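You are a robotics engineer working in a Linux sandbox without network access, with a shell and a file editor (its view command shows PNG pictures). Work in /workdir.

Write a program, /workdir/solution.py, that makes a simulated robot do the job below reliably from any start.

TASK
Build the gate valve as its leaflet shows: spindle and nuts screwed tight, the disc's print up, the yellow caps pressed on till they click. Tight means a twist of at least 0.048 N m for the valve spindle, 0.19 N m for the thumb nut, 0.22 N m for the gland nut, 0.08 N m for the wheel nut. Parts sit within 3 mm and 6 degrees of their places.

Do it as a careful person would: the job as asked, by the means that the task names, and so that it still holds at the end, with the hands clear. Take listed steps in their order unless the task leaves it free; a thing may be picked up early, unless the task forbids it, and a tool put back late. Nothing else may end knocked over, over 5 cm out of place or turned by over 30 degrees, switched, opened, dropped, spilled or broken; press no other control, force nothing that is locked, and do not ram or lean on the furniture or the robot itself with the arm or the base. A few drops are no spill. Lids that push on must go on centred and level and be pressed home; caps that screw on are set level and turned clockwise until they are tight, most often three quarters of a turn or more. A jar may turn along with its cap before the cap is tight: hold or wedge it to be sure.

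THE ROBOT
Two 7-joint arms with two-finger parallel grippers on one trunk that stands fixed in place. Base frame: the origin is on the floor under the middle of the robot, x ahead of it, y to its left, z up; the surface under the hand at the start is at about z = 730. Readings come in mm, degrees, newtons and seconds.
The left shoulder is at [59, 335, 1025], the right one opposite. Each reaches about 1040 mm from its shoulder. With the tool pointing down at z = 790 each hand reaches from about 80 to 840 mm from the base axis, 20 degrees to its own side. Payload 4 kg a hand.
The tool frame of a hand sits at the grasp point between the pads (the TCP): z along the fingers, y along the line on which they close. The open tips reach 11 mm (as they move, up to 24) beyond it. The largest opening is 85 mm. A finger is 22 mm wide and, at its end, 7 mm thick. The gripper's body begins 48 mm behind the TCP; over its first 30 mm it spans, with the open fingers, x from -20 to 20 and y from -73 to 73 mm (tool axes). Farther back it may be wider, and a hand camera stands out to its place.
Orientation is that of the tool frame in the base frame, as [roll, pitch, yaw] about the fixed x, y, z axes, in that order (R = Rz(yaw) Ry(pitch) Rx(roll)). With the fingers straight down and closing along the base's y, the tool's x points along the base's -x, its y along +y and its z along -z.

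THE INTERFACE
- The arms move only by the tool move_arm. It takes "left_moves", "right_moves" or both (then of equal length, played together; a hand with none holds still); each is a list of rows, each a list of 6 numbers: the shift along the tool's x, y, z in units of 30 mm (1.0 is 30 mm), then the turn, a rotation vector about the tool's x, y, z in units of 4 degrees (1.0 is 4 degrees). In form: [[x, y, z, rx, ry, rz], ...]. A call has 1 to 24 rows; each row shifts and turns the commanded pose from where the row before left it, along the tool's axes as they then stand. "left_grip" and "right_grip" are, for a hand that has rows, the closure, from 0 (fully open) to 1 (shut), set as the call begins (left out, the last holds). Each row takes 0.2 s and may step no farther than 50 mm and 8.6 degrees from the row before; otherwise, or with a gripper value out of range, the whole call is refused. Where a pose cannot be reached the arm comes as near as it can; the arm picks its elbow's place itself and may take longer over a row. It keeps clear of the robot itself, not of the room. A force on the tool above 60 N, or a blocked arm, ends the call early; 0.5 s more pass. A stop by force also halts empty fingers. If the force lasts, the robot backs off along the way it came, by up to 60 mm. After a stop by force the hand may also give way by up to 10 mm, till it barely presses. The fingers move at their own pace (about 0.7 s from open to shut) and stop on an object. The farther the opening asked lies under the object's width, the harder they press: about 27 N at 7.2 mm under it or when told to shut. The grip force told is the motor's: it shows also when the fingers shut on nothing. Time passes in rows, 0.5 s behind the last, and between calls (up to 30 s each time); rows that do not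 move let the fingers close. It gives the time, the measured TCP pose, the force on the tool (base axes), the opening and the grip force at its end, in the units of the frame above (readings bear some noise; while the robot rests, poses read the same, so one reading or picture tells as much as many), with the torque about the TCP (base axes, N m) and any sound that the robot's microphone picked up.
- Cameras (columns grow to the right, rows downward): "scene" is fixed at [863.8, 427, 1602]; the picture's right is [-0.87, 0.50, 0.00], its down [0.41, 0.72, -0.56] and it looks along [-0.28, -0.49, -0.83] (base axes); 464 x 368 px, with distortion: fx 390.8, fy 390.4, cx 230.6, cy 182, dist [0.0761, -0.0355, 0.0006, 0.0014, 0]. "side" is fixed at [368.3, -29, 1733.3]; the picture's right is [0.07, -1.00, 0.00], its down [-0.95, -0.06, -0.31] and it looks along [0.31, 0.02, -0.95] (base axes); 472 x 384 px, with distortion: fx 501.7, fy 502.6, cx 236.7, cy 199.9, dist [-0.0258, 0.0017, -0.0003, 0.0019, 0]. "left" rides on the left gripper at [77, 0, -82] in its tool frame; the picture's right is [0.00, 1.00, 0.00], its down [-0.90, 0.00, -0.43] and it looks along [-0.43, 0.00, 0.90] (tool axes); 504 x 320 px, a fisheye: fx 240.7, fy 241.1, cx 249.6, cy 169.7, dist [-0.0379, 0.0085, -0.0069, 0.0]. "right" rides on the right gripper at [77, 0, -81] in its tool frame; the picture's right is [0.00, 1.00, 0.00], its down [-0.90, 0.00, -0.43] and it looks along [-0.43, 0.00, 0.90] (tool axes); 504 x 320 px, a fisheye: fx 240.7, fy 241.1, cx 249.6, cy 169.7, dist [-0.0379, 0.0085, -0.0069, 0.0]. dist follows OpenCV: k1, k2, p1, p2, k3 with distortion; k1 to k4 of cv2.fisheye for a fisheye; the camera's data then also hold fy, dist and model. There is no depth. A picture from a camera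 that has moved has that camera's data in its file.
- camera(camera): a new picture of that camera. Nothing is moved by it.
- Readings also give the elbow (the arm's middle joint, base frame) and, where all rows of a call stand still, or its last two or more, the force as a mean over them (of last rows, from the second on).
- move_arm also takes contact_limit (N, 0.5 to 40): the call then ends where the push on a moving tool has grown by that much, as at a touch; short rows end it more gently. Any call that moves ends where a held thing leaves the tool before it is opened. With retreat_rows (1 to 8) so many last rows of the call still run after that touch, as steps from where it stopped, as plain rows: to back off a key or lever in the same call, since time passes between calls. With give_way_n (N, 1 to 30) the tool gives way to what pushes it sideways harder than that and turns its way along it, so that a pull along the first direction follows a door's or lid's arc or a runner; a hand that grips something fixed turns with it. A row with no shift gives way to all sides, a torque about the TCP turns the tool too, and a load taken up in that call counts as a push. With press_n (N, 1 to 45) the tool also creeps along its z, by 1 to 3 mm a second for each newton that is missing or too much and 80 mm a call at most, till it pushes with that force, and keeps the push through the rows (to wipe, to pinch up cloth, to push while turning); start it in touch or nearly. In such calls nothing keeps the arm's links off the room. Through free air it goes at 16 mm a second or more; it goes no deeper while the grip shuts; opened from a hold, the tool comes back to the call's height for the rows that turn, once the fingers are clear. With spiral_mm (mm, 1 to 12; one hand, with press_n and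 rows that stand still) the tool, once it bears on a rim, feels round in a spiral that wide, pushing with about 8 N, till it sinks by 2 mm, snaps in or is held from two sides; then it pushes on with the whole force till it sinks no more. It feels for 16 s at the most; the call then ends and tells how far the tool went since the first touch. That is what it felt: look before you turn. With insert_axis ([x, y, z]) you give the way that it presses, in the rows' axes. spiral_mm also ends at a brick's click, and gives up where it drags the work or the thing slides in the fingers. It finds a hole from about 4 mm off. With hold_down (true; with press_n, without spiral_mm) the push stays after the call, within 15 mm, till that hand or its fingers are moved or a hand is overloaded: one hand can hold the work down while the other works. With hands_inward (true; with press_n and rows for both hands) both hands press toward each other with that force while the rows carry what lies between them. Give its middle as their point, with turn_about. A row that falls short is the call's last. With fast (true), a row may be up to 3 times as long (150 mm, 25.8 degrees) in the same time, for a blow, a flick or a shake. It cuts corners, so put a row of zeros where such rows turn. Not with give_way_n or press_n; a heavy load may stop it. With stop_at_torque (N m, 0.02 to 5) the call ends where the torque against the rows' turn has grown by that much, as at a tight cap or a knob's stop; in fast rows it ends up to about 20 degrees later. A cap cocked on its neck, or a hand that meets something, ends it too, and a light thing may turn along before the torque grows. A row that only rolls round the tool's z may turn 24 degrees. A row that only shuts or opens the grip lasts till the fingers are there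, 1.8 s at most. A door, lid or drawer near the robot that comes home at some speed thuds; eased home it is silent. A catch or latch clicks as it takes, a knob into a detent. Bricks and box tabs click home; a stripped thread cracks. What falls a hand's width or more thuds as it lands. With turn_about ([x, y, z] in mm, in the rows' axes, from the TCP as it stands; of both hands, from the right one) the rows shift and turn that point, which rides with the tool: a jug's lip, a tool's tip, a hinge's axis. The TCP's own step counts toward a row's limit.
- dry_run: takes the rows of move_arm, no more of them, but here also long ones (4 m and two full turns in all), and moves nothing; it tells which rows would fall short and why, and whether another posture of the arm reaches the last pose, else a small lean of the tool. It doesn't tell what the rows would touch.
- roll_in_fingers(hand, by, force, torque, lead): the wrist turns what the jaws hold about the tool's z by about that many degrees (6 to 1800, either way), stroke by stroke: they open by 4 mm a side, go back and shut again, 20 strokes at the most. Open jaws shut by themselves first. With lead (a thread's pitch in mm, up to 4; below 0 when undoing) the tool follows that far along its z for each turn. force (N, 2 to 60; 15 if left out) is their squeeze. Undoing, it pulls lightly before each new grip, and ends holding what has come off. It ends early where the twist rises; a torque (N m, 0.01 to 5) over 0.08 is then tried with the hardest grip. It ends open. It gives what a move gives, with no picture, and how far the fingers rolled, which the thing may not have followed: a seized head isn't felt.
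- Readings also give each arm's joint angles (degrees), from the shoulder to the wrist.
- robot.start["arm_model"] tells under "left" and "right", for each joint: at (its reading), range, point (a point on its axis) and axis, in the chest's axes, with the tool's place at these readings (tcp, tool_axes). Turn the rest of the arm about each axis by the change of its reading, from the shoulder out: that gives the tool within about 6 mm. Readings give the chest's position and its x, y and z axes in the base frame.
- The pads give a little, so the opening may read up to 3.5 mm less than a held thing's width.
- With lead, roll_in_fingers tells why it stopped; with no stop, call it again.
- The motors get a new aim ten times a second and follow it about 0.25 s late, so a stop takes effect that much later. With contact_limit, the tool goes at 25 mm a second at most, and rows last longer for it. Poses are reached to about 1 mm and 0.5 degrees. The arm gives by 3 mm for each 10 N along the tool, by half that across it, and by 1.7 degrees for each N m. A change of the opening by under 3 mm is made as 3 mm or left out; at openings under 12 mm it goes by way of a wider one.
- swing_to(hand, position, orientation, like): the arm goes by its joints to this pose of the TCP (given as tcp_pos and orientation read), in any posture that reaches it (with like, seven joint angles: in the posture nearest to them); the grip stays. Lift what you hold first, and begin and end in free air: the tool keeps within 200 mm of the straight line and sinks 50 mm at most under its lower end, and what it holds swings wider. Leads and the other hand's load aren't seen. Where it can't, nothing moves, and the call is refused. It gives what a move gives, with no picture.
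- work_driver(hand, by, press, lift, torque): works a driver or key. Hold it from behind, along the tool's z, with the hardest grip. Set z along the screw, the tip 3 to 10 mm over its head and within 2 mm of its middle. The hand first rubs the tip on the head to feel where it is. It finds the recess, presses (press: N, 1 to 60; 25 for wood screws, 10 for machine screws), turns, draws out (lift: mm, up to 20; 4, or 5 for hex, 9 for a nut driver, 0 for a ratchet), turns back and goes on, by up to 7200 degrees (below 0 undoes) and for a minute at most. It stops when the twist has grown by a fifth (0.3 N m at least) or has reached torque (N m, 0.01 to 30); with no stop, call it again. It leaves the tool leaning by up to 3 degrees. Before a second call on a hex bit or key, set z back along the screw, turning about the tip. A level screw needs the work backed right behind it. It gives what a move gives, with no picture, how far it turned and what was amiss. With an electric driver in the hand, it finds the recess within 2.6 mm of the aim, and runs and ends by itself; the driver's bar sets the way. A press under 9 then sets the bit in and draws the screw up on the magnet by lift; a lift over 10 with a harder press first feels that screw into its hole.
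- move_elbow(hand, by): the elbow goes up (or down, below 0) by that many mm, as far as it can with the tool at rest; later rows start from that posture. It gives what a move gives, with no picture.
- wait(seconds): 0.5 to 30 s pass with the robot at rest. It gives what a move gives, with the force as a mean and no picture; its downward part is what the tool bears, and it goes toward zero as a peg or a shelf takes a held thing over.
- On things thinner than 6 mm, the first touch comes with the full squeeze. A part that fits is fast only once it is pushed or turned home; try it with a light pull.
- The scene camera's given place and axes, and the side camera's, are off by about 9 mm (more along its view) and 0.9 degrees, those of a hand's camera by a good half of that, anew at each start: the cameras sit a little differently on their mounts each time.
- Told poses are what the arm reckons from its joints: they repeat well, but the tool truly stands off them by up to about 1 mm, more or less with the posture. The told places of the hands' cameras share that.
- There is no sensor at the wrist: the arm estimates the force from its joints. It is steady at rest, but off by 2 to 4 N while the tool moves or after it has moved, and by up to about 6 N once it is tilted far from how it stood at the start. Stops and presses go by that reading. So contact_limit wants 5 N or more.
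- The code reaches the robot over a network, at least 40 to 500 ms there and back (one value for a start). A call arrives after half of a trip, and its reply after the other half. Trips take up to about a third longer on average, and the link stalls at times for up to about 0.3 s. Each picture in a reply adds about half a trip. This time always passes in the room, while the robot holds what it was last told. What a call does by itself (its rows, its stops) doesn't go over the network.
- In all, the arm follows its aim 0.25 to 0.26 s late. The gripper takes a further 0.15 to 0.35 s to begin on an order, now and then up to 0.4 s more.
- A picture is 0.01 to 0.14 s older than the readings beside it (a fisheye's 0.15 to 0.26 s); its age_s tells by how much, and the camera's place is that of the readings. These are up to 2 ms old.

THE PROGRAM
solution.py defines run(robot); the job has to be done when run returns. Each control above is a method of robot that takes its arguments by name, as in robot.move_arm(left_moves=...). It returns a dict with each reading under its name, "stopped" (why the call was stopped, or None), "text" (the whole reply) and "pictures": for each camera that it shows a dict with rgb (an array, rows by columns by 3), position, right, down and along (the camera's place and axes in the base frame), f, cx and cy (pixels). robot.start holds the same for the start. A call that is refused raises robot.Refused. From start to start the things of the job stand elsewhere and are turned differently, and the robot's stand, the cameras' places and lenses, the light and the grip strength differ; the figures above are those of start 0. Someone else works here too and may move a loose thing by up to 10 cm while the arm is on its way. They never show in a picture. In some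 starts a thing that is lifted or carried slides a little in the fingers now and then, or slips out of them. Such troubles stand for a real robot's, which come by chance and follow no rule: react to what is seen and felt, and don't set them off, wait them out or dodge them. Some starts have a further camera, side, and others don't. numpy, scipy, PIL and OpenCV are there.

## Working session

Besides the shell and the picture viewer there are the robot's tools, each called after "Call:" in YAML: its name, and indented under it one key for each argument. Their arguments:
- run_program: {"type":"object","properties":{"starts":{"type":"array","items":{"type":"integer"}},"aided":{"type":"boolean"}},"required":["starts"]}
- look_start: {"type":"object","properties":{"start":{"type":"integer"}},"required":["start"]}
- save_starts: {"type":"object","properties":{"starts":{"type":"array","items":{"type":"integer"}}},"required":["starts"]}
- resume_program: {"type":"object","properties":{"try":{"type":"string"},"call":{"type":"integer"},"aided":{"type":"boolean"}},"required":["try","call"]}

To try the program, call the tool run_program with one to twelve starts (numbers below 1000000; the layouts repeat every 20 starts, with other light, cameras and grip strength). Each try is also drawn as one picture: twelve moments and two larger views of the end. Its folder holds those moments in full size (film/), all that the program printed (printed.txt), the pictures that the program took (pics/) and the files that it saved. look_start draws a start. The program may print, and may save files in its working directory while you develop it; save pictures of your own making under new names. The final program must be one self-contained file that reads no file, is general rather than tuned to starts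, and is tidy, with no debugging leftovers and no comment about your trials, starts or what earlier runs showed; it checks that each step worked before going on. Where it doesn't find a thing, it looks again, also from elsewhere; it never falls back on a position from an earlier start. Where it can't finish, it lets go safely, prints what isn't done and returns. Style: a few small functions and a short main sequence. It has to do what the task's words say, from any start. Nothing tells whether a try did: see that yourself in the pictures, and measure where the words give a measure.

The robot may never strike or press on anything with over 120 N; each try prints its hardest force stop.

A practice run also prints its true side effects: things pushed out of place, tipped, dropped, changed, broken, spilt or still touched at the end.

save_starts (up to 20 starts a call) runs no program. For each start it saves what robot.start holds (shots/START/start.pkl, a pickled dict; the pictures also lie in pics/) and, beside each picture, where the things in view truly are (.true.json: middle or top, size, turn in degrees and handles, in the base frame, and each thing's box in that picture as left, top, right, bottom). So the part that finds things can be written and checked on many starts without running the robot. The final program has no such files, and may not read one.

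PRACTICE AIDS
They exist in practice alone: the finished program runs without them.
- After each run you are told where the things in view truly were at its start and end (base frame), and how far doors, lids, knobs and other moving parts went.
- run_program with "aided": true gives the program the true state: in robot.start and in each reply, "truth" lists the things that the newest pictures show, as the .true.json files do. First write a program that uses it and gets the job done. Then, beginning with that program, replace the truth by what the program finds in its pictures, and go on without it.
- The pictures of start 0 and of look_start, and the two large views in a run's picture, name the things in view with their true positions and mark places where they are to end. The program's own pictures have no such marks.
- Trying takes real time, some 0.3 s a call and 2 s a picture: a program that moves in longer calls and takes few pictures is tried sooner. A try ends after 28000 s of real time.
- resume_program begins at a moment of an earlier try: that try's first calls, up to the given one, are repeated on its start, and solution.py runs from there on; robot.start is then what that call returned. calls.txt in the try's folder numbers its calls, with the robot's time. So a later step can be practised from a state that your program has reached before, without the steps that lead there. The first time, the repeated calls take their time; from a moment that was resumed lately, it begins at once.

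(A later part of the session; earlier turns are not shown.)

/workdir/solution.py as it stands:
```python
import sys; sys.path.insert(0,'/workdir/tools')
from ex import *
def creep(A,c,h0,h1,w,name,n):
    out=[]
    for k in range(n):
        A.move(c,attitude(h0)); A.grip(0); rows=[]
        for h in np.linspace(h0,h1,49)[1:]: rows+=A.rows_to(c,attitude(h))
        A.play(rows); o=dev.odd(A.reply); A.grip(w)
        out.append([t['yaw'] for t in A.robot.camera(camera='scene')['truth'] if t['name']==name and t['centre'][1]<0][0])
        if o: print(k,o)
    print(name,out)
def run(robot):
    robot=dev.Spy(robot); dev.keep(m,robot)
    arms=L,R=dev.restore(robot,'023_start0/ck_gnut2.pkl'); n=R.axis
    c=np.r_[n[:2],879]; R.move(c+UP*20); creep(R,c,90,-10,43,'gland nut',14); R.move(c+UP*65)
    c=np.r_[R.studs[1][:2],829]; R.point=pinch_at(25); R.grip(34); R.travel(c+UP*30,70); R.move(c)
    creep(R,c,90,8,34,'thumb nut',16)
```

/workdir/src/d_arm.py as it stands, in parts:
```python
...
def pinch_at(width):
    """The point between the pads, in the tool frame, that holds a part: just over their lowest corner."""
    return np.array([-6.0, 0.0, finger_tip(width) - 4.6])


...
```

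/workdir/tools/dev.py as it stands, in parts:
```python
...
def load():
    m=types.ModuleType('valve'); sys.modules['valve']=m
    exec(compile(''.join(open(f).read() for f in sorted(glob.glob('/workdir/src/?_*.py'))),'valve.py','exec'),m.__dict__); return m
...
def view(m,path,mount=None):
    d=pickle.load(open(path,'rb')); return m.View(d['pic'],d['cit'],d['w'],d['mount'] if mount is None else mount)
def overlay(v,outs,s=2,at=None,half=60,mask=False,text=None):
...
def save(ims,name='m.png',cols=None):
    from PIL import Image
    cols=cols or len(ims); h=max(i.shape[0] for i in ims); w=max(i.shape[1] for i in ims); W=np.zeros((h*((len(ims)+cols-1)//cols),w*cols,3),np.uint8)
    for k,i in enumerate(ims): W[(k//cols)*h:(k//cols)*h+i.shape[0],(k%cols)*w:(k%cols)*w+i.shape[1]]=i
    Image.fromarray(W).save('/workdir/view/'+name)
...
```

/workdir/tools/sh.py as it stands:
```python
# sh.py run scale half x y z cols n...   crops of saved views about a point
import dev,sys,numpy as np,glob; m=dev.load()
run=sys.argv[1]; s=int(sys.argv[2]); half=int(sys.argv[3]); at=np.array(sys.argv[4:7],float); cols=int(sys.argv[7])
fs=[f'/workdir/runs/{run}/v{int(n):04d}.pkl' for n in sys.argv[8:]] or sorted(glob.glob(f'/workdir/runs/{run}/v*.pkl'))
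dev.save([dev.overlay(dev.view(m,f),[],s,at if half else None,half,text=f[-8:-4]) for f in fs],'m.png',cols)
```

View /workdir/view/leaflet.png

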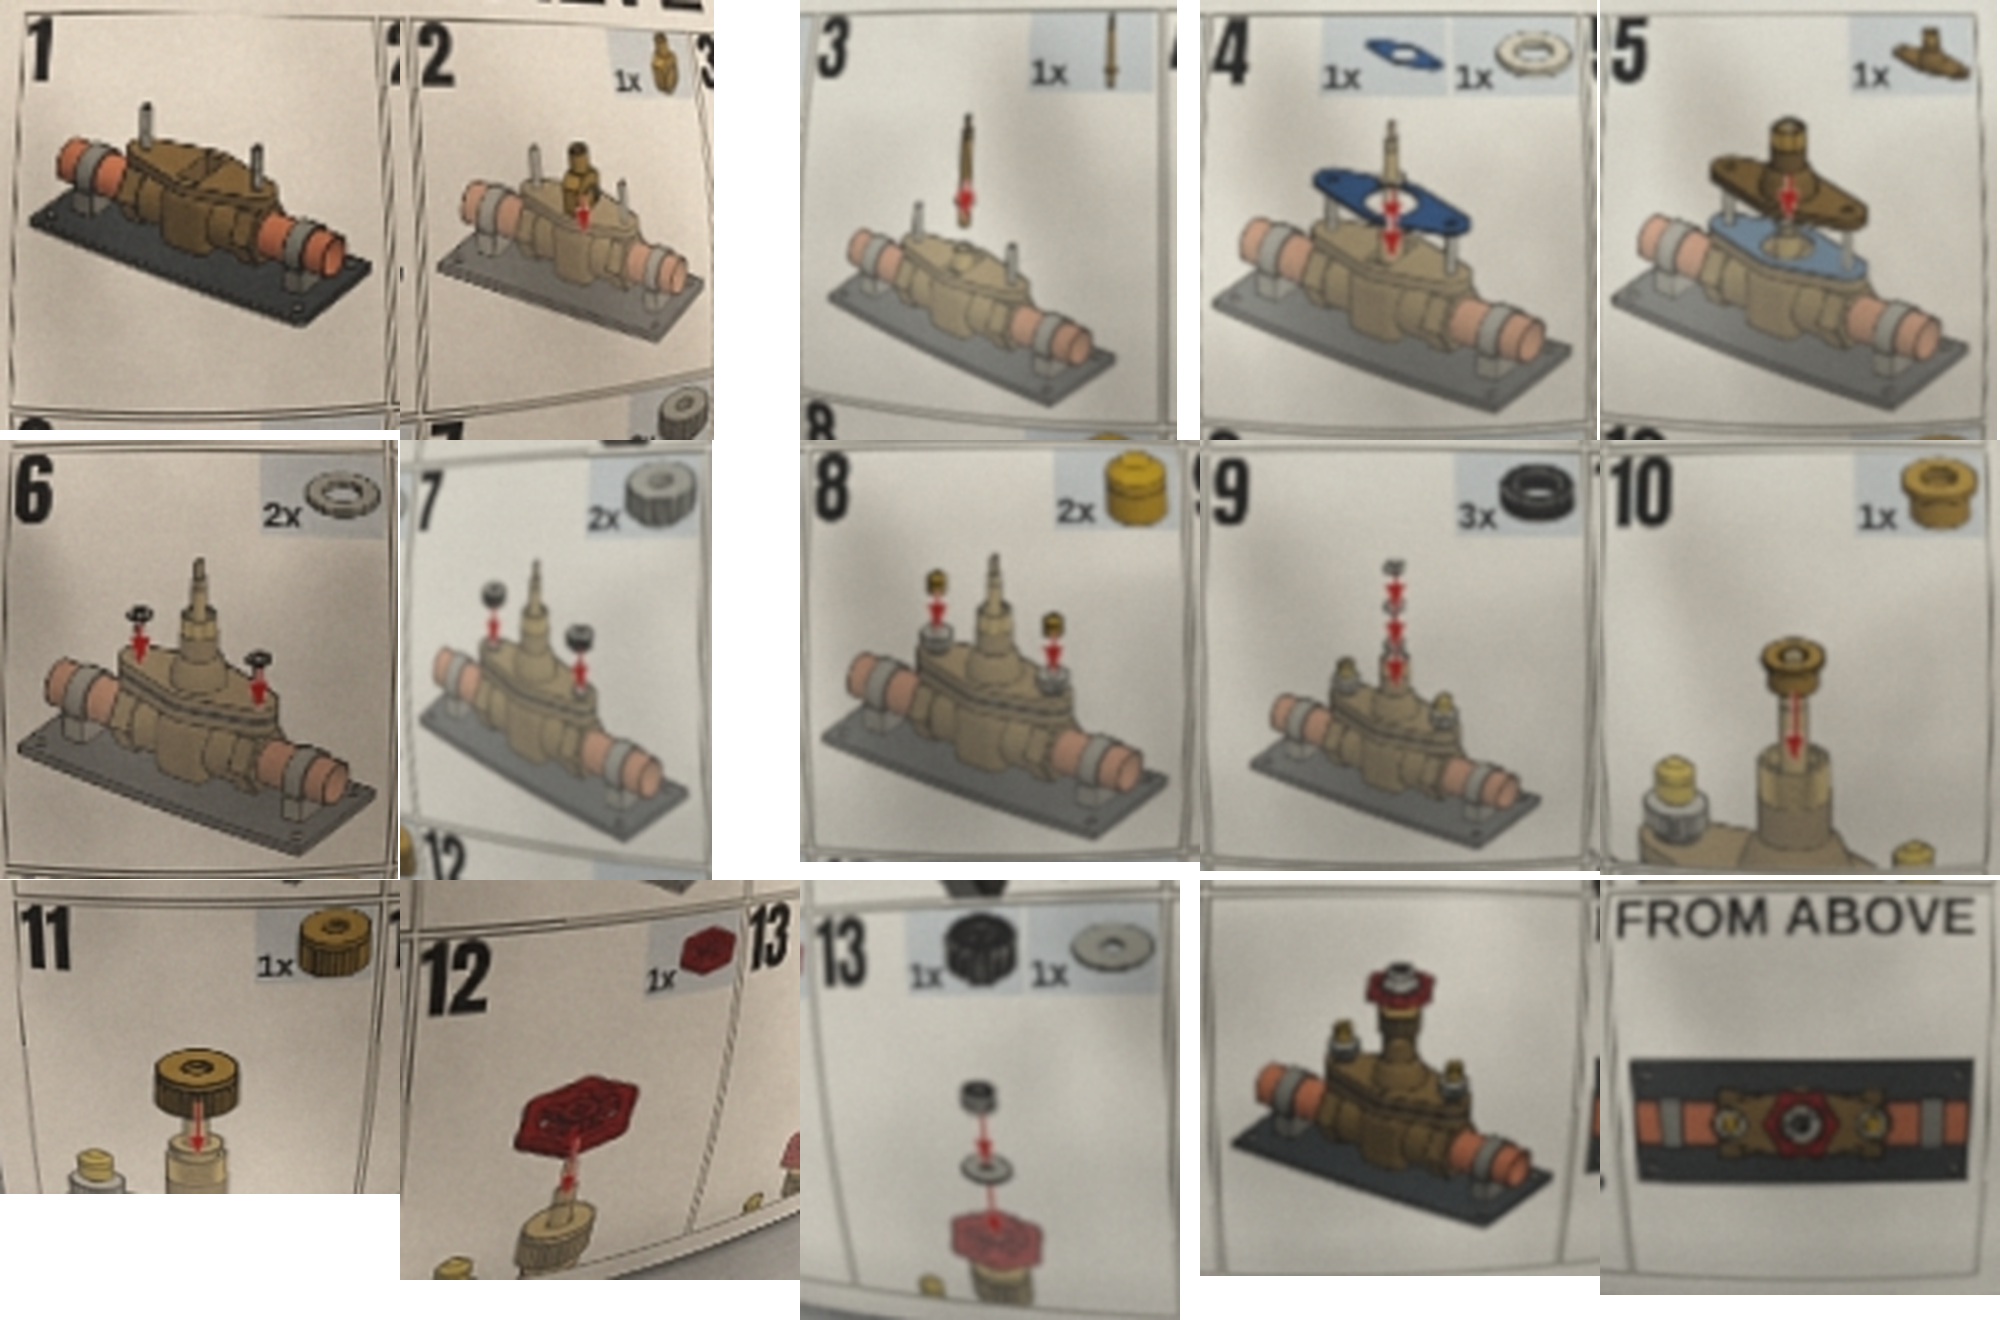

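```bash
cd /workdir; ls runs/032_start0 runs/032_start0/film; cat runs/032_start0/printed.txt | cut -c1-250 | head -40; grep -h -o "heard.*" runs/0*/log.txt | cut -c1-80 | sort | uniq -c | head; grep -h -o "stopped.*" runs/0*/log.txt | cut -c1-120 | sed 's/[0-9.]\+/N/g' | sort | uniq -c | sort -rn | head -20
```

```text
runs/032_start0:
calls.txt
ck_wnut1.pkl
ck_wnut2.pkl
film
film.png
log.txt
pics
printed.txt
solution.py
v1005.pkl

runs/032_start0/film:
00_1839s.png
01_1934s.png
02_2038s.png
03_2122s.png
04_2132s.png
05_2143s.png
06_2154s.png
07_2165s.png
08_2176s.png
09_2187s.png
10_2197s.png
11_2206s.png
  ax [ 0.09  0.11 -0.01  0.13  0.13  0.15  0.15  0.12  0.06  0.14  0.12  0.11  0.19  0.15  0.06 -0.05  0.11  0.2 ] # 973 2121.4
   truth [('andwheel', 739, -19, 905, -93, 1), (' spindle', 740, -20, 865, -92, 1), ('heel nut', 739, -19, 918, -118, 1)]
== wnut1: call 974 t2121
  ax [-0.07] # 977 2132.1
   truth [('andwheel', 739, -19, 905, -93, 1), (' spindle', 740, -20, 865, -92, 1), ('heel nut', 739, -19, 917, 138, 1)]
  ax [0.07] # 981 2142.8
   truth [('andwheel', 739, -20, 905, -93, 0), (' spindle', 740, -20, 865, -92, 0), ('heel nut', 740, -20, 917, 33, 0)]
  ax [0.22] # 985 2153.6
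   truth [('andwheel', 739, -19, 905, -93, 1), (' spindle', 740, -20, 865, -92, 1), ('heel nut', 740, -19, 917, -38, 1)]
  ax [0.14] # 989 2164.7
   truth [('andwheel', 739, -20, 905, -93, 1), (' spindle', 740, -20, 865, -92, 1), ('heel nut', 739, -19, 917, -38, 1)]
  ax [0.13] # 993 2175.6
   truth [('andwheel', 739, -19, 905, -93, 1), (' spindle', 740, -20, 865, -92, 1), ('heel nut', 739, -19, 917, -38, 1)]
  ax [0.17] # 997 2186.4
   truth [('andwheel', 739, -20, 905, -93, 1), (' spindle', 740, -20, 865, -92, 1), ('heel nut', 739, -20, 917, -38, 1)]
  ax [0.09] # 1001 2197.0
   truth [('andwheel', 739, -20, 905, -93, 1), (' spindle', 740, -20, 865, -92, 1), ('heel nut', 739, -19, 917, -38, 1)]
== wnut2: call 1005 t2199
      2 heard: snap
      3 heard: thud
      5 stopped in row N (right hand): the force on the tool changed by as much as was asked; the commanded pose now lies on th
      3 stopped in row N (right hand): the torque grew by the amount asked; the commanded pose is now the measured one
      3 stopped in row N (left hand): the force on the tool changed by as much as was asked; the commanded pose now lies on the 
      2 stopped in row N (right hand): the force on the tool changed by as much as was asked; the commanded pose now lies on the
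      2 stopped in row N (left hand): the force on the tool changed by as much as was asked; the commanded pose now lies on the
      1 stopped (right hand): the force on the tool passed its limit at N N (the readings are from after the stop); the command
```

```bash
cd /workdir; for r in 014 015 016 019 020 021; do echo "#### $r"; cat runs/${r}_start0/solution.py | grep -v '^import\|^from'; done
```

```text
#### 014
def run(robot):
    robot=dev.Spy(robot); dev.keep(m,robot)
    arms=L,R=[Arm(robot,s,p) for s,p in zip(('left','right'),make_kit())]
    for A in arms: A.grip(50); A.swing([520,A.sign*340,1000],attitude(0))
    for A in (R,L):
        survey(A); print(A.mount,A.tray,A.valve)
        p=A.parts[-1]; g=(600,40 if A.sign>0 else -110,730,0); v=A.look_at(g,280,-A.sign*20,25); p.pose,s=search(v,p.outline,g,100,p.swing); print(p.pose,s)
        if A is R: A.swing([520,A.sign*340,1000],attitude(0))
    dev.checkpoint(robot,arms,'survey')
    p=P(L,'wedge'); take(L,p,p.pose[3]-27,high=900)
    L.swing(V(L,0,950),attitude(-27)); L.move(V(L,0,812+66)); held(L,p)
    c=V(L,0,0,-2.3); L.move([*c[:2],809+66]); down(L,c,796+66); down(L,V(L,0,0,-.5),751+66,2)
    L.grip(32); L.move(V(L,0,845)); v=L.look(); print('wedge',search(v,p.outline,np.r_[V(L,0,750),0],5),v.n); L.move(V(L,0,930))
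    dev.checkpoint(robot,arms,'wedge')
    w=search(v,p.outline,np.r_[V(L,0,750),0],5)[0]
    p=P(L,'spindle'); take(L,p,p.pose[3]-27,see=False,high=910)
    L.swing(V(L,0,970),attitude(-27)); L.move([*w[:2],828+84]); held(L,p,False); down(L,w,812+84)
    dev.checkpoint(robot,arms,'spin0')
    c=L.at; c[:2]=V(L,0,0)[:2]
    for k in range(19):
        dz=.55 if k<15 else 0
        stroke(L,c,25,-80,38,20,dz); c=c-UP*dz
        if k in (6,13,15,18): dev.truth(robot,'valve spindle','gate wedge')
    dev.checkpoint(robot,arms,'spin1')
#### 015
def run(robot):
    robot=dev.Spy(robot); dev.keep(m,robot)
    arms=L,R=dev.restore(robot,'014_start0/ck_spin1.pkl')
    recal(L,'014_start0',(26,29,32,35,38)); recal(R,'014_start0',(7,10,13,16))
    L.move(V(L,0,832),attitude(-27)); L.grip(30); L.move(V(L,0,940)); L.play(STILL); v=L.look(); print('top',v.n)
    L.move(V(L,0,940,-30)); L.play(STILL); v=L.look()
    L.move(V(L,0,940),attitude(-90)); L.play(STILL); v=L.look(); L.valve,s=fit([v],BODY,L.valve); print(L.valve,s)
    dev.truth(robot,'valve spindle','gate wedge')
    p=P(L,'gasket'); take(L,p,p.pose[3]-90)
    L.travel(V(L,0,935),-90); held(L,p); L.move(V(L,0,853),attitude(L.valve[3]+L.twist),pace=20); L.play(STILL); v=held(L,p); print(fit([v],BODY,L.valve))
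    dev.checkpoint(robot,arms,'gasket0')
    L.move(V(L,0,850),attitude(L.valve[3]+L.twist)); down(L,V(L,0,0),835); L.look()
    L.grip(72); st(L,'rel'); L.move(V(L,0,940)); L.play(STILL); L.look()
    dev.truth(robot,'valve spindle','bonnet gasket')
    dev.checkpoint(robot,arms,'gasket1')
#### 016
def run(robot):
    robot=dev.Spy(robot); dev.keep(m,robot)
    arms=L,R=dev.restore(robot,'015_start0/ck_gasket1.pkl')
    L.point=pinch_at(22); L.grip(36); t=tip(L,-27)
    p=P(L,'thrust washer'); take(L,p,-15); put(L,p,t,-27,924,885,1.5); free(L,p)
    dev.truth(robot,'valve spindle','thrust washer'); dev.checkpoint(robot,arms,'thrust')
    t=tip(L,-27)
    p=P(L,'bonnet'); take(L,p,p.pose[3]-27)
    L.travel([*t[:2],932+p.grip],-27,p.grip); held(L,p); L.move([*t[:2],930+p.grip],attitude(L.valve[3]+L.twist))
    dev.checkpoint(robot,arms,'bonnet0')
    down(L,t,895+p.grip,3); L.look(); down(L,t,872+p.grip,1); down(L,V(L,0,0),850+p.grip,1); held(L,p); down(L,V(L,0,0),840+p.grip,1); down(L,V(L,0,0),807+p.grip,2)
    free(L,p); dev.truth(robot,'valve spindle','thrust washer','valve bonnet'); park(L); dev.checkpoint(robot,arms,'bonnet')
    R.point=pinch_at(18); R.grip(31); R.studs=[stud(R,54,-18),stud(R,-54,45)]
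    for k,h in((0,-18),(1,45)):
        p=P(R,f'washer {k+1}'); take(R,p,15); put(R,p,R.studs[k],h,846,828); free(R,p,870,10)
    dev.truth(robot,'bonnet washer'); dev.checkpoint(robot,arms,'washers')
#### 019
def quiet(A,c,h0,h1,wopen,dz,n,lean=38):
    out=[]
    for k in range(n):
        A.play(STILL*5+A.rows_to(c-UP*dz,attitude(h1,lean))+STILL*3,0); out.append(-A.torque@A.axes[:,2]); o=dev.odd(A.reply)
        if o: print(k,o)
        c=c-UP*dz; A.grip(wopen); A.move(c,attitude(h0,lean))
    print('  ax',np.array(out),'#',A.robot.n,A.robot.t); return c
def run(robot):
    robot=dev.Spy(robot); dev.keep(m,robot)
    arms=L,R=dev.restore(robot,'018_start0/ck_nut2.pkl')
    c=np.r_[R.studs[1][:2],829]; R.move(c,attitude(45)); R.grip(0); F=[]
    for k in range(5): R.move(c+UP*2.5*(k+1),pace=1); F.append((R.force[2].item(),R.at[2].round(1).item()))
    print(F); R.grip(34); print(R.force)
    for k in range(3): R.read(robot.wait(seconds=1)); print(R.torque)
    R.move(c+UP*40)
    p=P(R,'thumb nut 1'); take(R,p,15); put(R,p,R.studs[0],-18,846,826,1); free(R,p,870,10); park(R)
    dev.truth(robot,'thumb nut')
    L.point=pinch_at(25); L.grip(36); L.travel(V(L,54,860),-50); L.play(STILL); v=L.look(); q,s=search(v,p.outline,np.r_[V(L,54,829.5),0],4); print(q,s)
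    c=np.r_[q[:2],839.5]; L.move(c+UP*15,attitude(-8)); L.move(c)
    c=quiet(L,c,-8,-93,34,.29,25); dev.truth(robot,'thumb nut'); quiet(L,c,-8,-93,34,0,6); dev.truth(robot,'thumb nut')
    L.move(c+UP*40); park(L); dev.checkpoint(robot,arms,'nuts')
    p=P(R,'cap 2'); take(R,p,15); put(R,p,R.studs[1],45,846,836,1); dev.truth(robot,'stud cap'); dev.checkpoint(robot,arms,'cap0')
    for k in range(4): R.move(R.at-UP*3,pace=.5); st(R,'push')
    dev.truth(robot,'stud cap')
#### 020
def run(robot):
    robot=dev.Spy(robot); dev.keep(m,robot)
    arms=L,R=dev.restore(robot,'019_start0/ck_cap0.pkl'); robot.n=584
    R.read(robot.wait(seconds=.5)); R.aim=R.tcp,R.axes; L.read(R.reply)
    p=P(R,'cap 2'); free(R,p,880); dev.truth(robot,'stud cap')
    p=P(R,'cap 1'); take(R,p,15); put(R,p,R.studs[0],-18,846,836,1)
    for k in range(4):
        R.move(R.at-UP*3,pace=.5); st(R,'push')
        if 'snap' in R.reply['text']: break
    free(R,p,880); dev.truth(robot,'stud cap'); park(R); dev.checkpoint(robot,arms,'caps')
    L.point=pinch_at(18); L.grip(32); c=tip(L,-27); L.spindle=c
    for k in (1,2,3):
        p=P(L,f'packing ring {k}'); take(L,p,-27); put(L,p,c,-27,924,880); free(L,p,940); dev.truth(robot,'packing ring')
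    park(L); dev.checkpoint(robot,arms,'rings')
    R.point=pinch_at(22); R.grip(36); c=tip(R,20); R.spindle=c
    p=P(R,'gland'); take(R,p,15); put(R,p,c,20,924,862); free(R,p,940); dev.truth(robot,'packing gland')
    dev.checkpoint(robot,arms,'gland')
#### 021
def run(robot):
    robot=dev.Spy(robot); dev.keep(m,robot)
    arms=L,R=dev.restore(robot,'020_start0/ck_caps.pkl')
    L.point=pinch_at(18); L.grip(32); c,n=tip(L,-27); L.axis=n
    for k in (1,2,3):
        p=P(L,f'packing ring {k}'); take(L,p,-27); over(L,p,-27,n,896,877.5); free(L,p,940); dev.truth(robot,'packing ring')
    park(L); dev.checkpoint(robot,arms,'rings')
    R.point=pinch_at(22); R.grip(36); c,n=tip(R,20); R.axis=n
    p=P(R,'gland'); take(R,p,15); over(R,p,20,n,896,867); free(R,p,940); dev.truth(robot,'packing gland')
    dev.checkpoint(robot,arms,'gland')
    p=P(R,'gland nut'); print(p.pose); take(R,p,15); over(R,p,90,n,896,860,1); dev.truth(robot,'gland nut')
    dev.checkpoint(robot,arms,'gnut0')
```

```bash
cd /workdir; for r in 022 030 031; do echo "#### $r"; cat runs/${r}_start0/solution.py | grep -v '^import\|^from'; done; for r in 016 021 031; do cut -c1-200 runs/${r}_start0/printed.txt | head -40; done; grep -h "stopped in row" runs/021_start0/log.txt | head -2 | cut -c1-700
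```

```text
#### 022
def run(robot):
    robot=dev.Spy(robot); dev.keep(m,robot)
    arms=L,R=dev.restore(robot,'021_start0/ck_gland.pkl'); n=R.axis
    p=P(R,'gland nut'); p.pose[:2]=570.5,-300; take(R,p,15); over(R,p,90,n,896,860,1); dev.truth(robot,'gland nut')
    dev.checkpoint(robot,arms,'gnut0')
    c=R.at.copy(); c[:2]=n[:2]
    R.move(c-UP*.5,attitude(-15)); st(R,'turn'); R.grip(43); dev.truth(robot,'gland nut'); R.move(c,attitude(90))
    quiet(R,c,90,-15,43,.4,6,name='gland nut')
    dev.checkpoint(robot,arms,'gnut1')
#### 030
def run(robot):
    robot=dev.Spy(robot); dev.keep(m,robot)
    arms=L,R=dev.restore(robot,'023_start0/ck_gnut2.pkl'); n=R.axis
    R.point=pinch_at(51); R.grip(62)
    for z in (935,915):
        R.move([*n[:2],935],attitude(30)); R.move([*n[:2],z]); R.play(STILL); print(R.look().n)
    R.move([*n[:2],945]); v=R.look_at([611,-122,735],900,15,30); print(v.n)
    p=P(R,'handwheel'); q,s=search(v,p.outline,(611,-122,730,0),30,30); print(q,s); p.pose=q
    for h in (11,71):
        R.travel(q[:3]+UP*22,h); R.play(STILL); v=R.look(); print(v.n,search(v,p.outline,q,3,4))
    dev.checkpoint(robot,arms,'wheel0')
#### 031
def square(v,q):
    sc=[]
    for k in (0,60,120):
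        c=v.sample(v.project(placed(arc(4.6,9,start=-22.5,end=337.5,count=8),q+[0,0,0,k])[:,:3])[None])[0]; r=c[:,0]-c[:,1]; sc.append(r[::2].mean()-r[1::2].mean())
    print('square',sc); return q[3]+60*np.argmax(sc)
def run(robot):
    robot=dev.Spy(robot); dev.keep(m,robot)
    arms=L,R=dev.restore(robot,'030_start0/ck_wheel0.pkl'); n=R.axis
    p=P(R,'handwheel'); v=R.look(); q,s=search(v,p.outline,p.pose,3,4); q[3]=square(v,q); p.pose=q; p.grip=7.4
    h,place=min((((q[3]+k+60)%180-60,k) for k in (30,90)),key=lambda t:abs(t[0]-30)); print(q,h,place)
    take(R,p,h,11); dev.truth(robot,'spare handwheel')
    R.travel([*n[:2],932+p.grip],place,p.grip); R.play(STILL); v=held(R,p); c,s=bright_spot(v,np.r_[n[:2],924],1.9,2); print('  tip',c[:2]-n[:2],s,'twist',R.twist)
    R.move([*c[:2],927+p.grip],attitude(R.twist%180)); down(R,c,912+p.grip,2,9); down(R,c,897+p.grip,1,9); dev.truth(robot,'spare handwheel','valve spindle')
    free(R,p,940,11); dev.truth(robot,'spare handwheel','valve spindle'); dev.checkpoint(robot,arms,'wheel')
    p=P(R,'disc'); take(R,p,15); over(R,p,20,n,919,914,1); free(R,p,940); dev.truth(robot,'wheel disc'); dev.checkpoint(robot,arms,'disc')
    p=P(R,'wheel nut'); take(R,p,15); R.travel([*n[:2],932+p.grip],90,p.grip); R.play(STILL); held(R,p); R.move([*c[:2],927+p.grip]); down(R,c,912+p.grip,1,7); dev.truth(robot,'wheel nut')
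    dev.checkpoint(robot,arms,'wnut0')
tip [ 0.18 -0.07] 0.875 # 179 tcp diff [-0.3   0.92 -0.33]
thrust washer seen [-0.16 -0.04  0.    0.  ] 1.0 # 184
  grip err [-0.16  0.09  0.1 ] w 21.5 F [0.1 1.9 2.9]
  held thrust washer shift [0.96 0.48 0.75] y 0.28 yaw 0.0 0.86 # 193
  pre [0.53 0.1 ]
  down #195 err [0.24 0.02] z 921.5 F [0.9 2.7 5.1]
  down #196 err [-0.13  0.01] z 887.5 F [-1.6  1.3  3.7]
  foot z 886.0
  rel #197 t438 at[740.69 -19.58 887.64] F[-1.8  1.   3.5] T[-0.01 -0.17 -0.11] w36.6
  after # 200
   truth [('thrust washer', [740.0, -19.0, 835.0], -95.0, 0), ('valve spindle', [740.0, -20.0, 865.0], -90.0, 0)]
== thrust: call 201 t441
tip [-0.98  0.31] 0.9375 # 206 tcp diff [-0.37  1.32 -0.08]
bonnet seen [-0.54 -0.04  0.    0.51] 0.89 # 212
  grip err [-0.08  0.25  0.13] w 25.5 F [-0.3  1.3  2.5]
  held bonnet shift [0.57 0.59 0.44] y 0.68 yaw -0.28 0.77 # 220
== bonnet0: call 221 t471
  down #222 err [ 0.26 -0.3 ] z 953.0 F [-1.3  2.3 -0.5]
  down #224 err [ 0.16 -0.4 ] z 936.6 F [ 0.2  0.8 -6.3] stopped in row 18 (left hand): the force on the tool changed by as much as was asked; the commanded pose now lies on the row's line, as far alo
  down #226 err [ 0.28 -0.29] z 907.9 F [-1.3  1.7 -3.1]
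  held bonnet shift [-0.11  0.07 -0.08] y 0.75 yaw 0.13 0.77 # 227
  down #228 err [-0.27 -0.79] z 897.7 F [-0.1  2.  -4. ]
  down #229 err [-0.16 -0.47] z 869.0 F [-0.4  0.1 -0.3] stopped in row 17 (left hand): the force on the tool changed by as much as was asked; the commanded pose now lies on the row's line, as far alo
  rel #230 t498 at[740.66 -19.96 867.72] F[-1.6  1.2  1.7] T[-0.12 -0.25 -0.1 ] w40.3
  after # 233
   truth [('thrust washer', [740.0, -20.0, 835.0], -95.0, 0), ('valve bonnet', [740.0, -19.0, 843.0], -90.0, 0), ('valve spindle', [740.0, -20.0, 865.0], -90.0, 0)]
== bonnet: call 237 t510
stud [-1.03 -0.11] 1.0 # 243 tcp diff [-1.71 -0.45 -0.46]
stud [-0.43 -0.14] 1.0 # 248 tcp diff [-0.82 -1.15 -0.26]
washer 1 seen [-0.41 -0.19  0.    0.  ] 1.0 # 253
  grip err [-0.57  0.11 -0.32] w 18.1 F [-1.3 -2.2  1.2]
  held washer 1 shift [ 1.32 -0.34  1.03] y 0.02 yaw 0.0 1.0 # 262
  pre [ 0.07 -0.25]
  down #264 err [1.19 0.09] z 843.2 F [ 1.6 -2.9  0.2] stopped in row 8 (right hand): the force on the tool changed by as much as was asked; the commanded pose now lies on the row's line, as far along
  down #265 err [1.1  0.21] z 832.6 F [ 4. -2.  1.]
  foot z 831.4
  rel #266 t559 at[739.8   33.6  832.82] F[-2.2 -3.8 -1. ] T[ 0.38 -0.22  0.63] w28.1
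  after # 269
washer 2 seen [-0.23 -0.31  0.    0.  ] 1.0 # 275
  grip err [ 0.17 -0.53 -0.22] w 18.1 F [-1.3 -1.8  1.3]
tip [0.4 0.8] 81.90794 neck [0.12 1.11] 0.9230769230769231 # 623
packing ring 1 seen [0.16 0.1  0.   0.  ] 0.98 # 628
  grip err [0.07 0.16 0.29] w 17.8 F [-1.4  1.2  5. ]
  held packing ring 1 shift [-0.34 -0.57 -0.27] y -0.35 yaw 0.0 0.94 # 637
  tip [ 0.2 -0.4] 128.6343
  down #639 err [-0.32  0.07] z 898.6 F [-0.9  1.2  4.7]
  down #640 err [ 0.12 -0.62] z 882.6 F [-0.4  1.3  5.6]
  foot 879.1418424646989
  rel #641 t1406 at[740.49 -18.82 881.94] F[-0.9  0.6  4. ] T[ 0.05 -0.12 -0.3 ] w31.4
  after # 644
   truth [('ing ring', 740, -20, 855, -92, 0)]
packing ring 2 seen [-0.22  0.14  0.    0.  ] 1.0 # 650
  grip err [ 0.02 -0.28  0.51] w 17.8 F [0.8 1.  3.3]
  held packing ring 2 shift [-0.13 -0.16 -0.11] y -0.45 yaw 0.0 0.94 # 659
  tip [ 0.8 -0.4] 127.78578
  down #661 err [-0.24 -0.05] z 899.6 F [-0.6  0.4  4.8]
  down #662 err [ 0.51 -0.13] z 882.3 F [-1.6  1.   6.1]
  foot 878.8022457958884
  rel #663 t1440 at[740.77 -18.14 880.8 ] F[-1.   1.1  1.5] T[-0.11 -0.24 -0.24] w31.4
  after # 666
   truth [('ing ring', 740, -20, 877, -104, 7), ('ing ring', 740, -19, 855, -90, 0)]
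packing ring 3 seen [-0.09  0.34  0.    0.  ] 1.0 # 672
  grip err [0.22 0.11 0.27] w 17.8 F [-1.   1.1  4.6]
  held packing ring 3 shift [-0.06 -0.75 -0.04] y -0.46 yaw 0.0 0.76 # 681
  tip [ 0.  -0.4] 110.12221
  down #683 err [-0.2  -0.25] z 899.6 F [0.4 1.9 3.9]
  down #684 err [ 0.39 -0.59] z 885.2 F [-3.8  3.7  8.4]
  foot 881.7388412731992
  rel #685 t1473 at[740.94 -18.83 885.04] F[-1.6  2.5  3.9] T[-0.17 -0.14 -0.3 ] w31.8
  after # 688
   truth [('ing ring', 740, -19, 883, -98, 6), ('ing ring', 740, -19, 877, -104, 6), ('ing ring', 740, -19, 855, -90, 0)]
== rings: call 692 t1482
tip [-0.8  0.6] 63.282967 neck [-0.8   0.74] 1.0 # 698
gland seen [-0.17 -0.42  0.    0.  ] 1.0 # 703
  grip err [ 0.07 -0.22 -0.08] w 22.9 F [-2.2 -3.2  1.8]
  held gland shift [-0.07  0.5  -0.06] y 0.27 yaw 0.0 0.84 # 712
  tip [ 0.4 -0.6] 98.59362
  down #714 err [-0.78 -0.02] z 907.7 F [-1.4 -4.6  1.7]
  down #715 err [ 0.13 -0.32] z 882.3 F [ 0.  -2.2  3.8]
  foot 870.27530752869
square [np.float32(-7.643711), np.float32(25.944843), np.float32(-15.132919)]
[ 610.   -122.87  730.     38.86] 68.85807617142768 30
handwheel seen [0.17 0.34 0.   0.27] 0.88 # 859
  grip err [ 0.27 -0.31  0.31] w 52.2 F [-1.7 -1.6  1.3]
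   truth []
  held handwheel shift [-0.02  0.68 -0.02] y 0.41 yaw 3.46 0.78 # 869
  tip [ 0.2 -0.6] 101.67438 twist 26.273860668185623
  down #871 err [0.6  0.15] z 919.4 F [-0.6 -3.3 -0.7]
  down #872 err [0.85 0.  ] z 907.6 F [-3.3 -2.3  3.6]
   truth [('andwheel', 741, -20, 904, -92, 0), (' spindle', 740, -20, 865, -90, 0)]
  rel #874 t1872 at[739.68 -20.67 907.52] F[-2.3 -2.7  0.1] T[ 0.39 -0.27  0.33] w62.2
  after # 877
   truth [('andwheel', 741, -20, 904, -92, 0), (' spindle', 740, -20, 865, -90, 0)]
== wheel: call 878 t1876
disc seen [-0.32 -0.38  0.    0.  ] 1.0 # 884
  grip err [-0.31 -0.22  0.1 ] w 27.8 F [-3.3 -4.9 -0.4]
  held disc shift [-0.07  0.61 -0.05] y 0.53 yaw 0.0 0.86 # 893
  tip [ 0.6 -0.6] 86.59391
  down #895 err [-0.13 -0.02] z 919.8 F [-1.2 -2.7 -0.7]
  down #896 err [-0.13  0.08] z 915.7 F [-1.3 -5.   0.3]
  foot 914.4844553487388
  rel #897 t1903 at[738.8  -19.79 915.58] F[-1.3 -5.   0.4] T[ 0.46 -0.11  0.45] w41.4
  after # 900
   truth [('eel disc', 740, -20, 910, -108, 0)]
== disc: call 901 t1905
wheel nut seen [-0.41 -0.36  0.    0.  ] 1.0 # 907
  grip err [ 0.43  0.26 -0.05] w 20.0 F [-2.4 -3.1  1.2]
  held wheel nut shift [0.54 0.13 0.42] y 0.28 yaw 0.0 0.9 # 916
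  down #918 err [0.5  0.25] z 926.1 F [-1.3 -0.6  1.6] stopped in row 15 (right hand): the force on the tool changed by as much as was asked; the commanded pose now lies on the row's line, as far alon
   truth [('heel nut', 739, -20, 923, -36, 0)]
== wnut0: call 919 t1933
737 t1552.7 move_arm right 16 {'contact_limit': 9} p 743.1 -31.1 946.1 o 179.6 -38.2 90.0 F -2.2 -2.3 3.6 T -0.04 -0.15 -0.22 w 0.0 g 21.0 q 4 65 -23 30 -17 78 80 stopped in row 13 (right hand): the force on the tool changed by as much as was asked; the commanded pose now lies on the row's line, as far along as the tool got
738 t1555.6 move_arm right 24 {'contact_limit': 9} p 742.6 -30.7 945.6 o -180.0 -38.1 90.1 F -1.9 -2.3 2.4 T 0.04 -0.13 -0.17 w 0.0 g 21.3 q 4 66 -23 29 -17 79 80 stopped in row 11 (right hand): the force on the tool changed by as much as was asked; the commanded pose now lies on the row's line, as far along as the tool got
```

```bash
cd /workdir; ls runs/014_start0/v*; grep -n "truth\|push" runs/020_start0/printed.txt runs/019_start0/printed.txt | cut -c1-220 | head -20; cut -c1-160 runs/014_start0/printed.txt | head -24; cd tools; python3 sh.py 014_start0 3 70 0 0 0 3 2>/dev/null; python3 - <<'E'
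import sys; sys.path.insert(0,'/workdir/tools')
import dev,glob,numpy as np,cv2; m=dev.load()
fs=sorted(glob.glob('/workdir/runs/014_start0/v*.pkl'))[-6:]
ims=[]
for f in fs:
    v=dev.view(m,f); at=v.tcp+v.tool_axes@m.pinch_at(18); ims.append(dev.overlay(v,[],4,at,70,text=f[-8:-4]))
dev.save(ims,'m.png',3)
E
```

```text
runs/014_start0/v0007.pkl
runs/014_start0/v0010.pkl
runs/014_start0/v0013.pkl
runs/014_start0/v0016.pkl
runs/014_start0/v0019.pkl
runs/014_start0/v0022.pkl
runs/014_start0/v0026.pkl
runs/014_start0/v0029.pkl
runs/014_start0/v0032.pkl
runs/014_start0/v0035.pkl
runs/014_start0/v0038.pkl
runs/014_start0/v0041.pkl
runs/014_start0/v0046.pkl
runs/014_start0/v0054.pkl
runs/014_start0/v0060.pkl
runs/014_start0/v0066.pkl
runs/014_start0/v0074.pkl
runs/020_start0/printed.txt:3:   truth [('stud cap', 740, -74, 846, -84, 0)]
runs/020_start0/printed.txt:11:push #608 t1351 at[739.22  34.01 849.14] F[-4.7 -4.7  7.5] T[ 0.29 -0.47  0.67] w14.8
runs/020_start0/printed.txt:12:push #609 t1353 at[738.97  33.67 848.03] F[-8.1 -6.5 10.1] T[ 0.25 -0.36  0.74] w14.8 heard: snap
runs/020_start0/printed.txt:15:   truth [('stud cap', 740, -74, 846, -84, 0), ('stud cap', 740, 34, 846, -144, 0)]
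runs/020_start0/printed.txt:27:   truth []
runs/020_start0/printed.txt:37:   truth []
runs/020_start0/printed.txt:47:   truth []
runs/020_start0/printed.txt:59:   truth [('ng gland', 740, -19, 872, -111, 0)]
runs/019_start0/printed.txt:15:   truth [('humb nut', 740, -74, 829, -53, 0), ('humb nut', 740, 34, 836, -144, 0)]
runs/019_start0/printed.txt:18:   truth [('humb nut', 740, -74, 829, -53, 0), ('humb nut', 740, 34, 829, -135, 0)]
runs/019_start0/printed.txt:20:   truth [('humb nut', 740, -74, 829, -53, 0), ('humb nut', 740, 34, 829, -164, 0)]
runs/019_start0/printed.txt:29:   truth [('stud cap', 740, -74, 848, -81, 0)]
runs/019_start0/printed.txt:31:push #580 t1310 at[739.71 -74.67 848.69] F[-5.3 -3.9 10.2] T[ 0.1  -0.06  0.09] w14.8
runs/019_start0/printed.txt:32:push #581 t1312 at[739.5  -75.26 847.79] F[-6.6 -4.4 12. ] T[0.14 0.02 0.23] w14.8 heard: snap
runs/019_start0/printed.txt:33:push #582 t1314 at[739.55 -75.26 847.6 ] F[-6.  -4.5 12.8] T[0.17 0.01 0.23] w14.8
runs/019_start0/printed.txt:34:push #583 t1316 at[739.61 -75.13 847.43] F[-7.4 -5.4 16.2] T[ 0.18 -0.01  0.21] w14.8
runs/019_start0/printed.txt:35:   truth [('stud cap', 740, -74, 846, -83, 0)]
[ 0.53  4.31  2.35 -0.31  0.17 -0.01] [ 644.38 -297.51  749.92  -20.25] [739.43 -20.63 731.92   0.05]
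[690.7  -36.58 730.     0.05] 0.30985915492957744
[ 0.63 -4.32  0.38 -0.25 -0.4  -0.25] [646.25 231.32 750.08  -6.28] [740.8  -19.45 732.08  -0.07]
[603.82  46.46 730.     9.2 ] 0.9463087248322147
== survey: call 41 t96
wedge seen [0.19 0.21 0.   0.  ] 0.93 # 46
  grip err [0.28 0.02 0.33] w 18.5 F [-0.7  1.2  3.8]
  held wedge shift [0.58 0.09 0.45] y 0.13 yaw 0.0 0.88 # 54
  down #56 err [0.49 0.3 ] z 861.9 F [-2.5  2.3  0.6] stops so far: 1, the hardest at 70 N
  down #57 err [-0.57 -0.78] z 818.0 F [-2.4  2.7  4.6] stops so far: 1, the hardest at 70 N
wedge (array([739.39, -18.82, 752.08,   0.  ]), np.float64(0.8888888888888888)) 60
== wedge: call 61 t132
  grip err [ 0.05 -0.1   0.03] w 10.0 F [-0.9  1.   4.1]
  held spindle shift [-3.97 -1.99 -3.12] y -2.1 yaw 0.0 0.78 # 74
  down #75 err [-0.02 -0.51] z 900.6 F [-1.1  1.3  6.8] stops so far: 1, the hardest at 70 N
== spin0: call 75 t155
  stroke #78 dt9 h-80 e[-0.4  0.6 -0.6] w10.0 dT[0.14 0.07 0.11] ax 0.114 dF[-1.7 -0.5  5.1] stops so far: 1, the hardest at 70 N
  stroke #81 dt10 h-80 e[ 0.1 -0.5 -1.8] w10.0 dT[ 0.02 -0.13  0.05] ax -0.042 dF[-1.5 -0.9 -4.5] stops so far: 1, the hardest at 70 N
  stroke #84 dt10 h-80 e[ 0.4  0.3 -0.2] w10.0 dT[ 0.12  0.   -0.01] ax -0.020 dF[-0.1 -0.1  0.1] stops so far: 1, the hardest at 70 N
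  stroke #87 dt10 h-80 e[ 0.4  0.3 -1.6] w10.0 dT[-0.09 -0.03 -0.02] ax -0.024 dF[-0.9  0.8 -1. ] stops so far: 1, the hardest at 70 N
  stroke #90 dt10 h-80 e[-0.3  0.2 -1.2] w10.0 dT[-0.07  0.07  0.03] ax 0.073 dF[-0.4  0.1 -0.2] stops so far: 1, the hardest at 70 N
  stroke #93 dt10 h-80 e[ 0.2  0.2 -0.3] w10.0 dT[0.11 0.17 0.02] ax 0.107 dF[-1.  -0.3 -0.3] stops so far: 1, the hardest at 70 N
  stroke #96 dt10 h-80 e[ 0.2 -0.3 -1.4] w10.0 dT[ 0.01  0.02 -0.01] ax 0.003 dF[-0.3  0.8  0. ] stops so far: 1, the hardest at 70 N
   truth [('gate wedge', [740.0, -20.0, 787.0], -90.0, 1), ('valve spindle', [742.0, -20.0, 869.0], -48.0, 1)]
```

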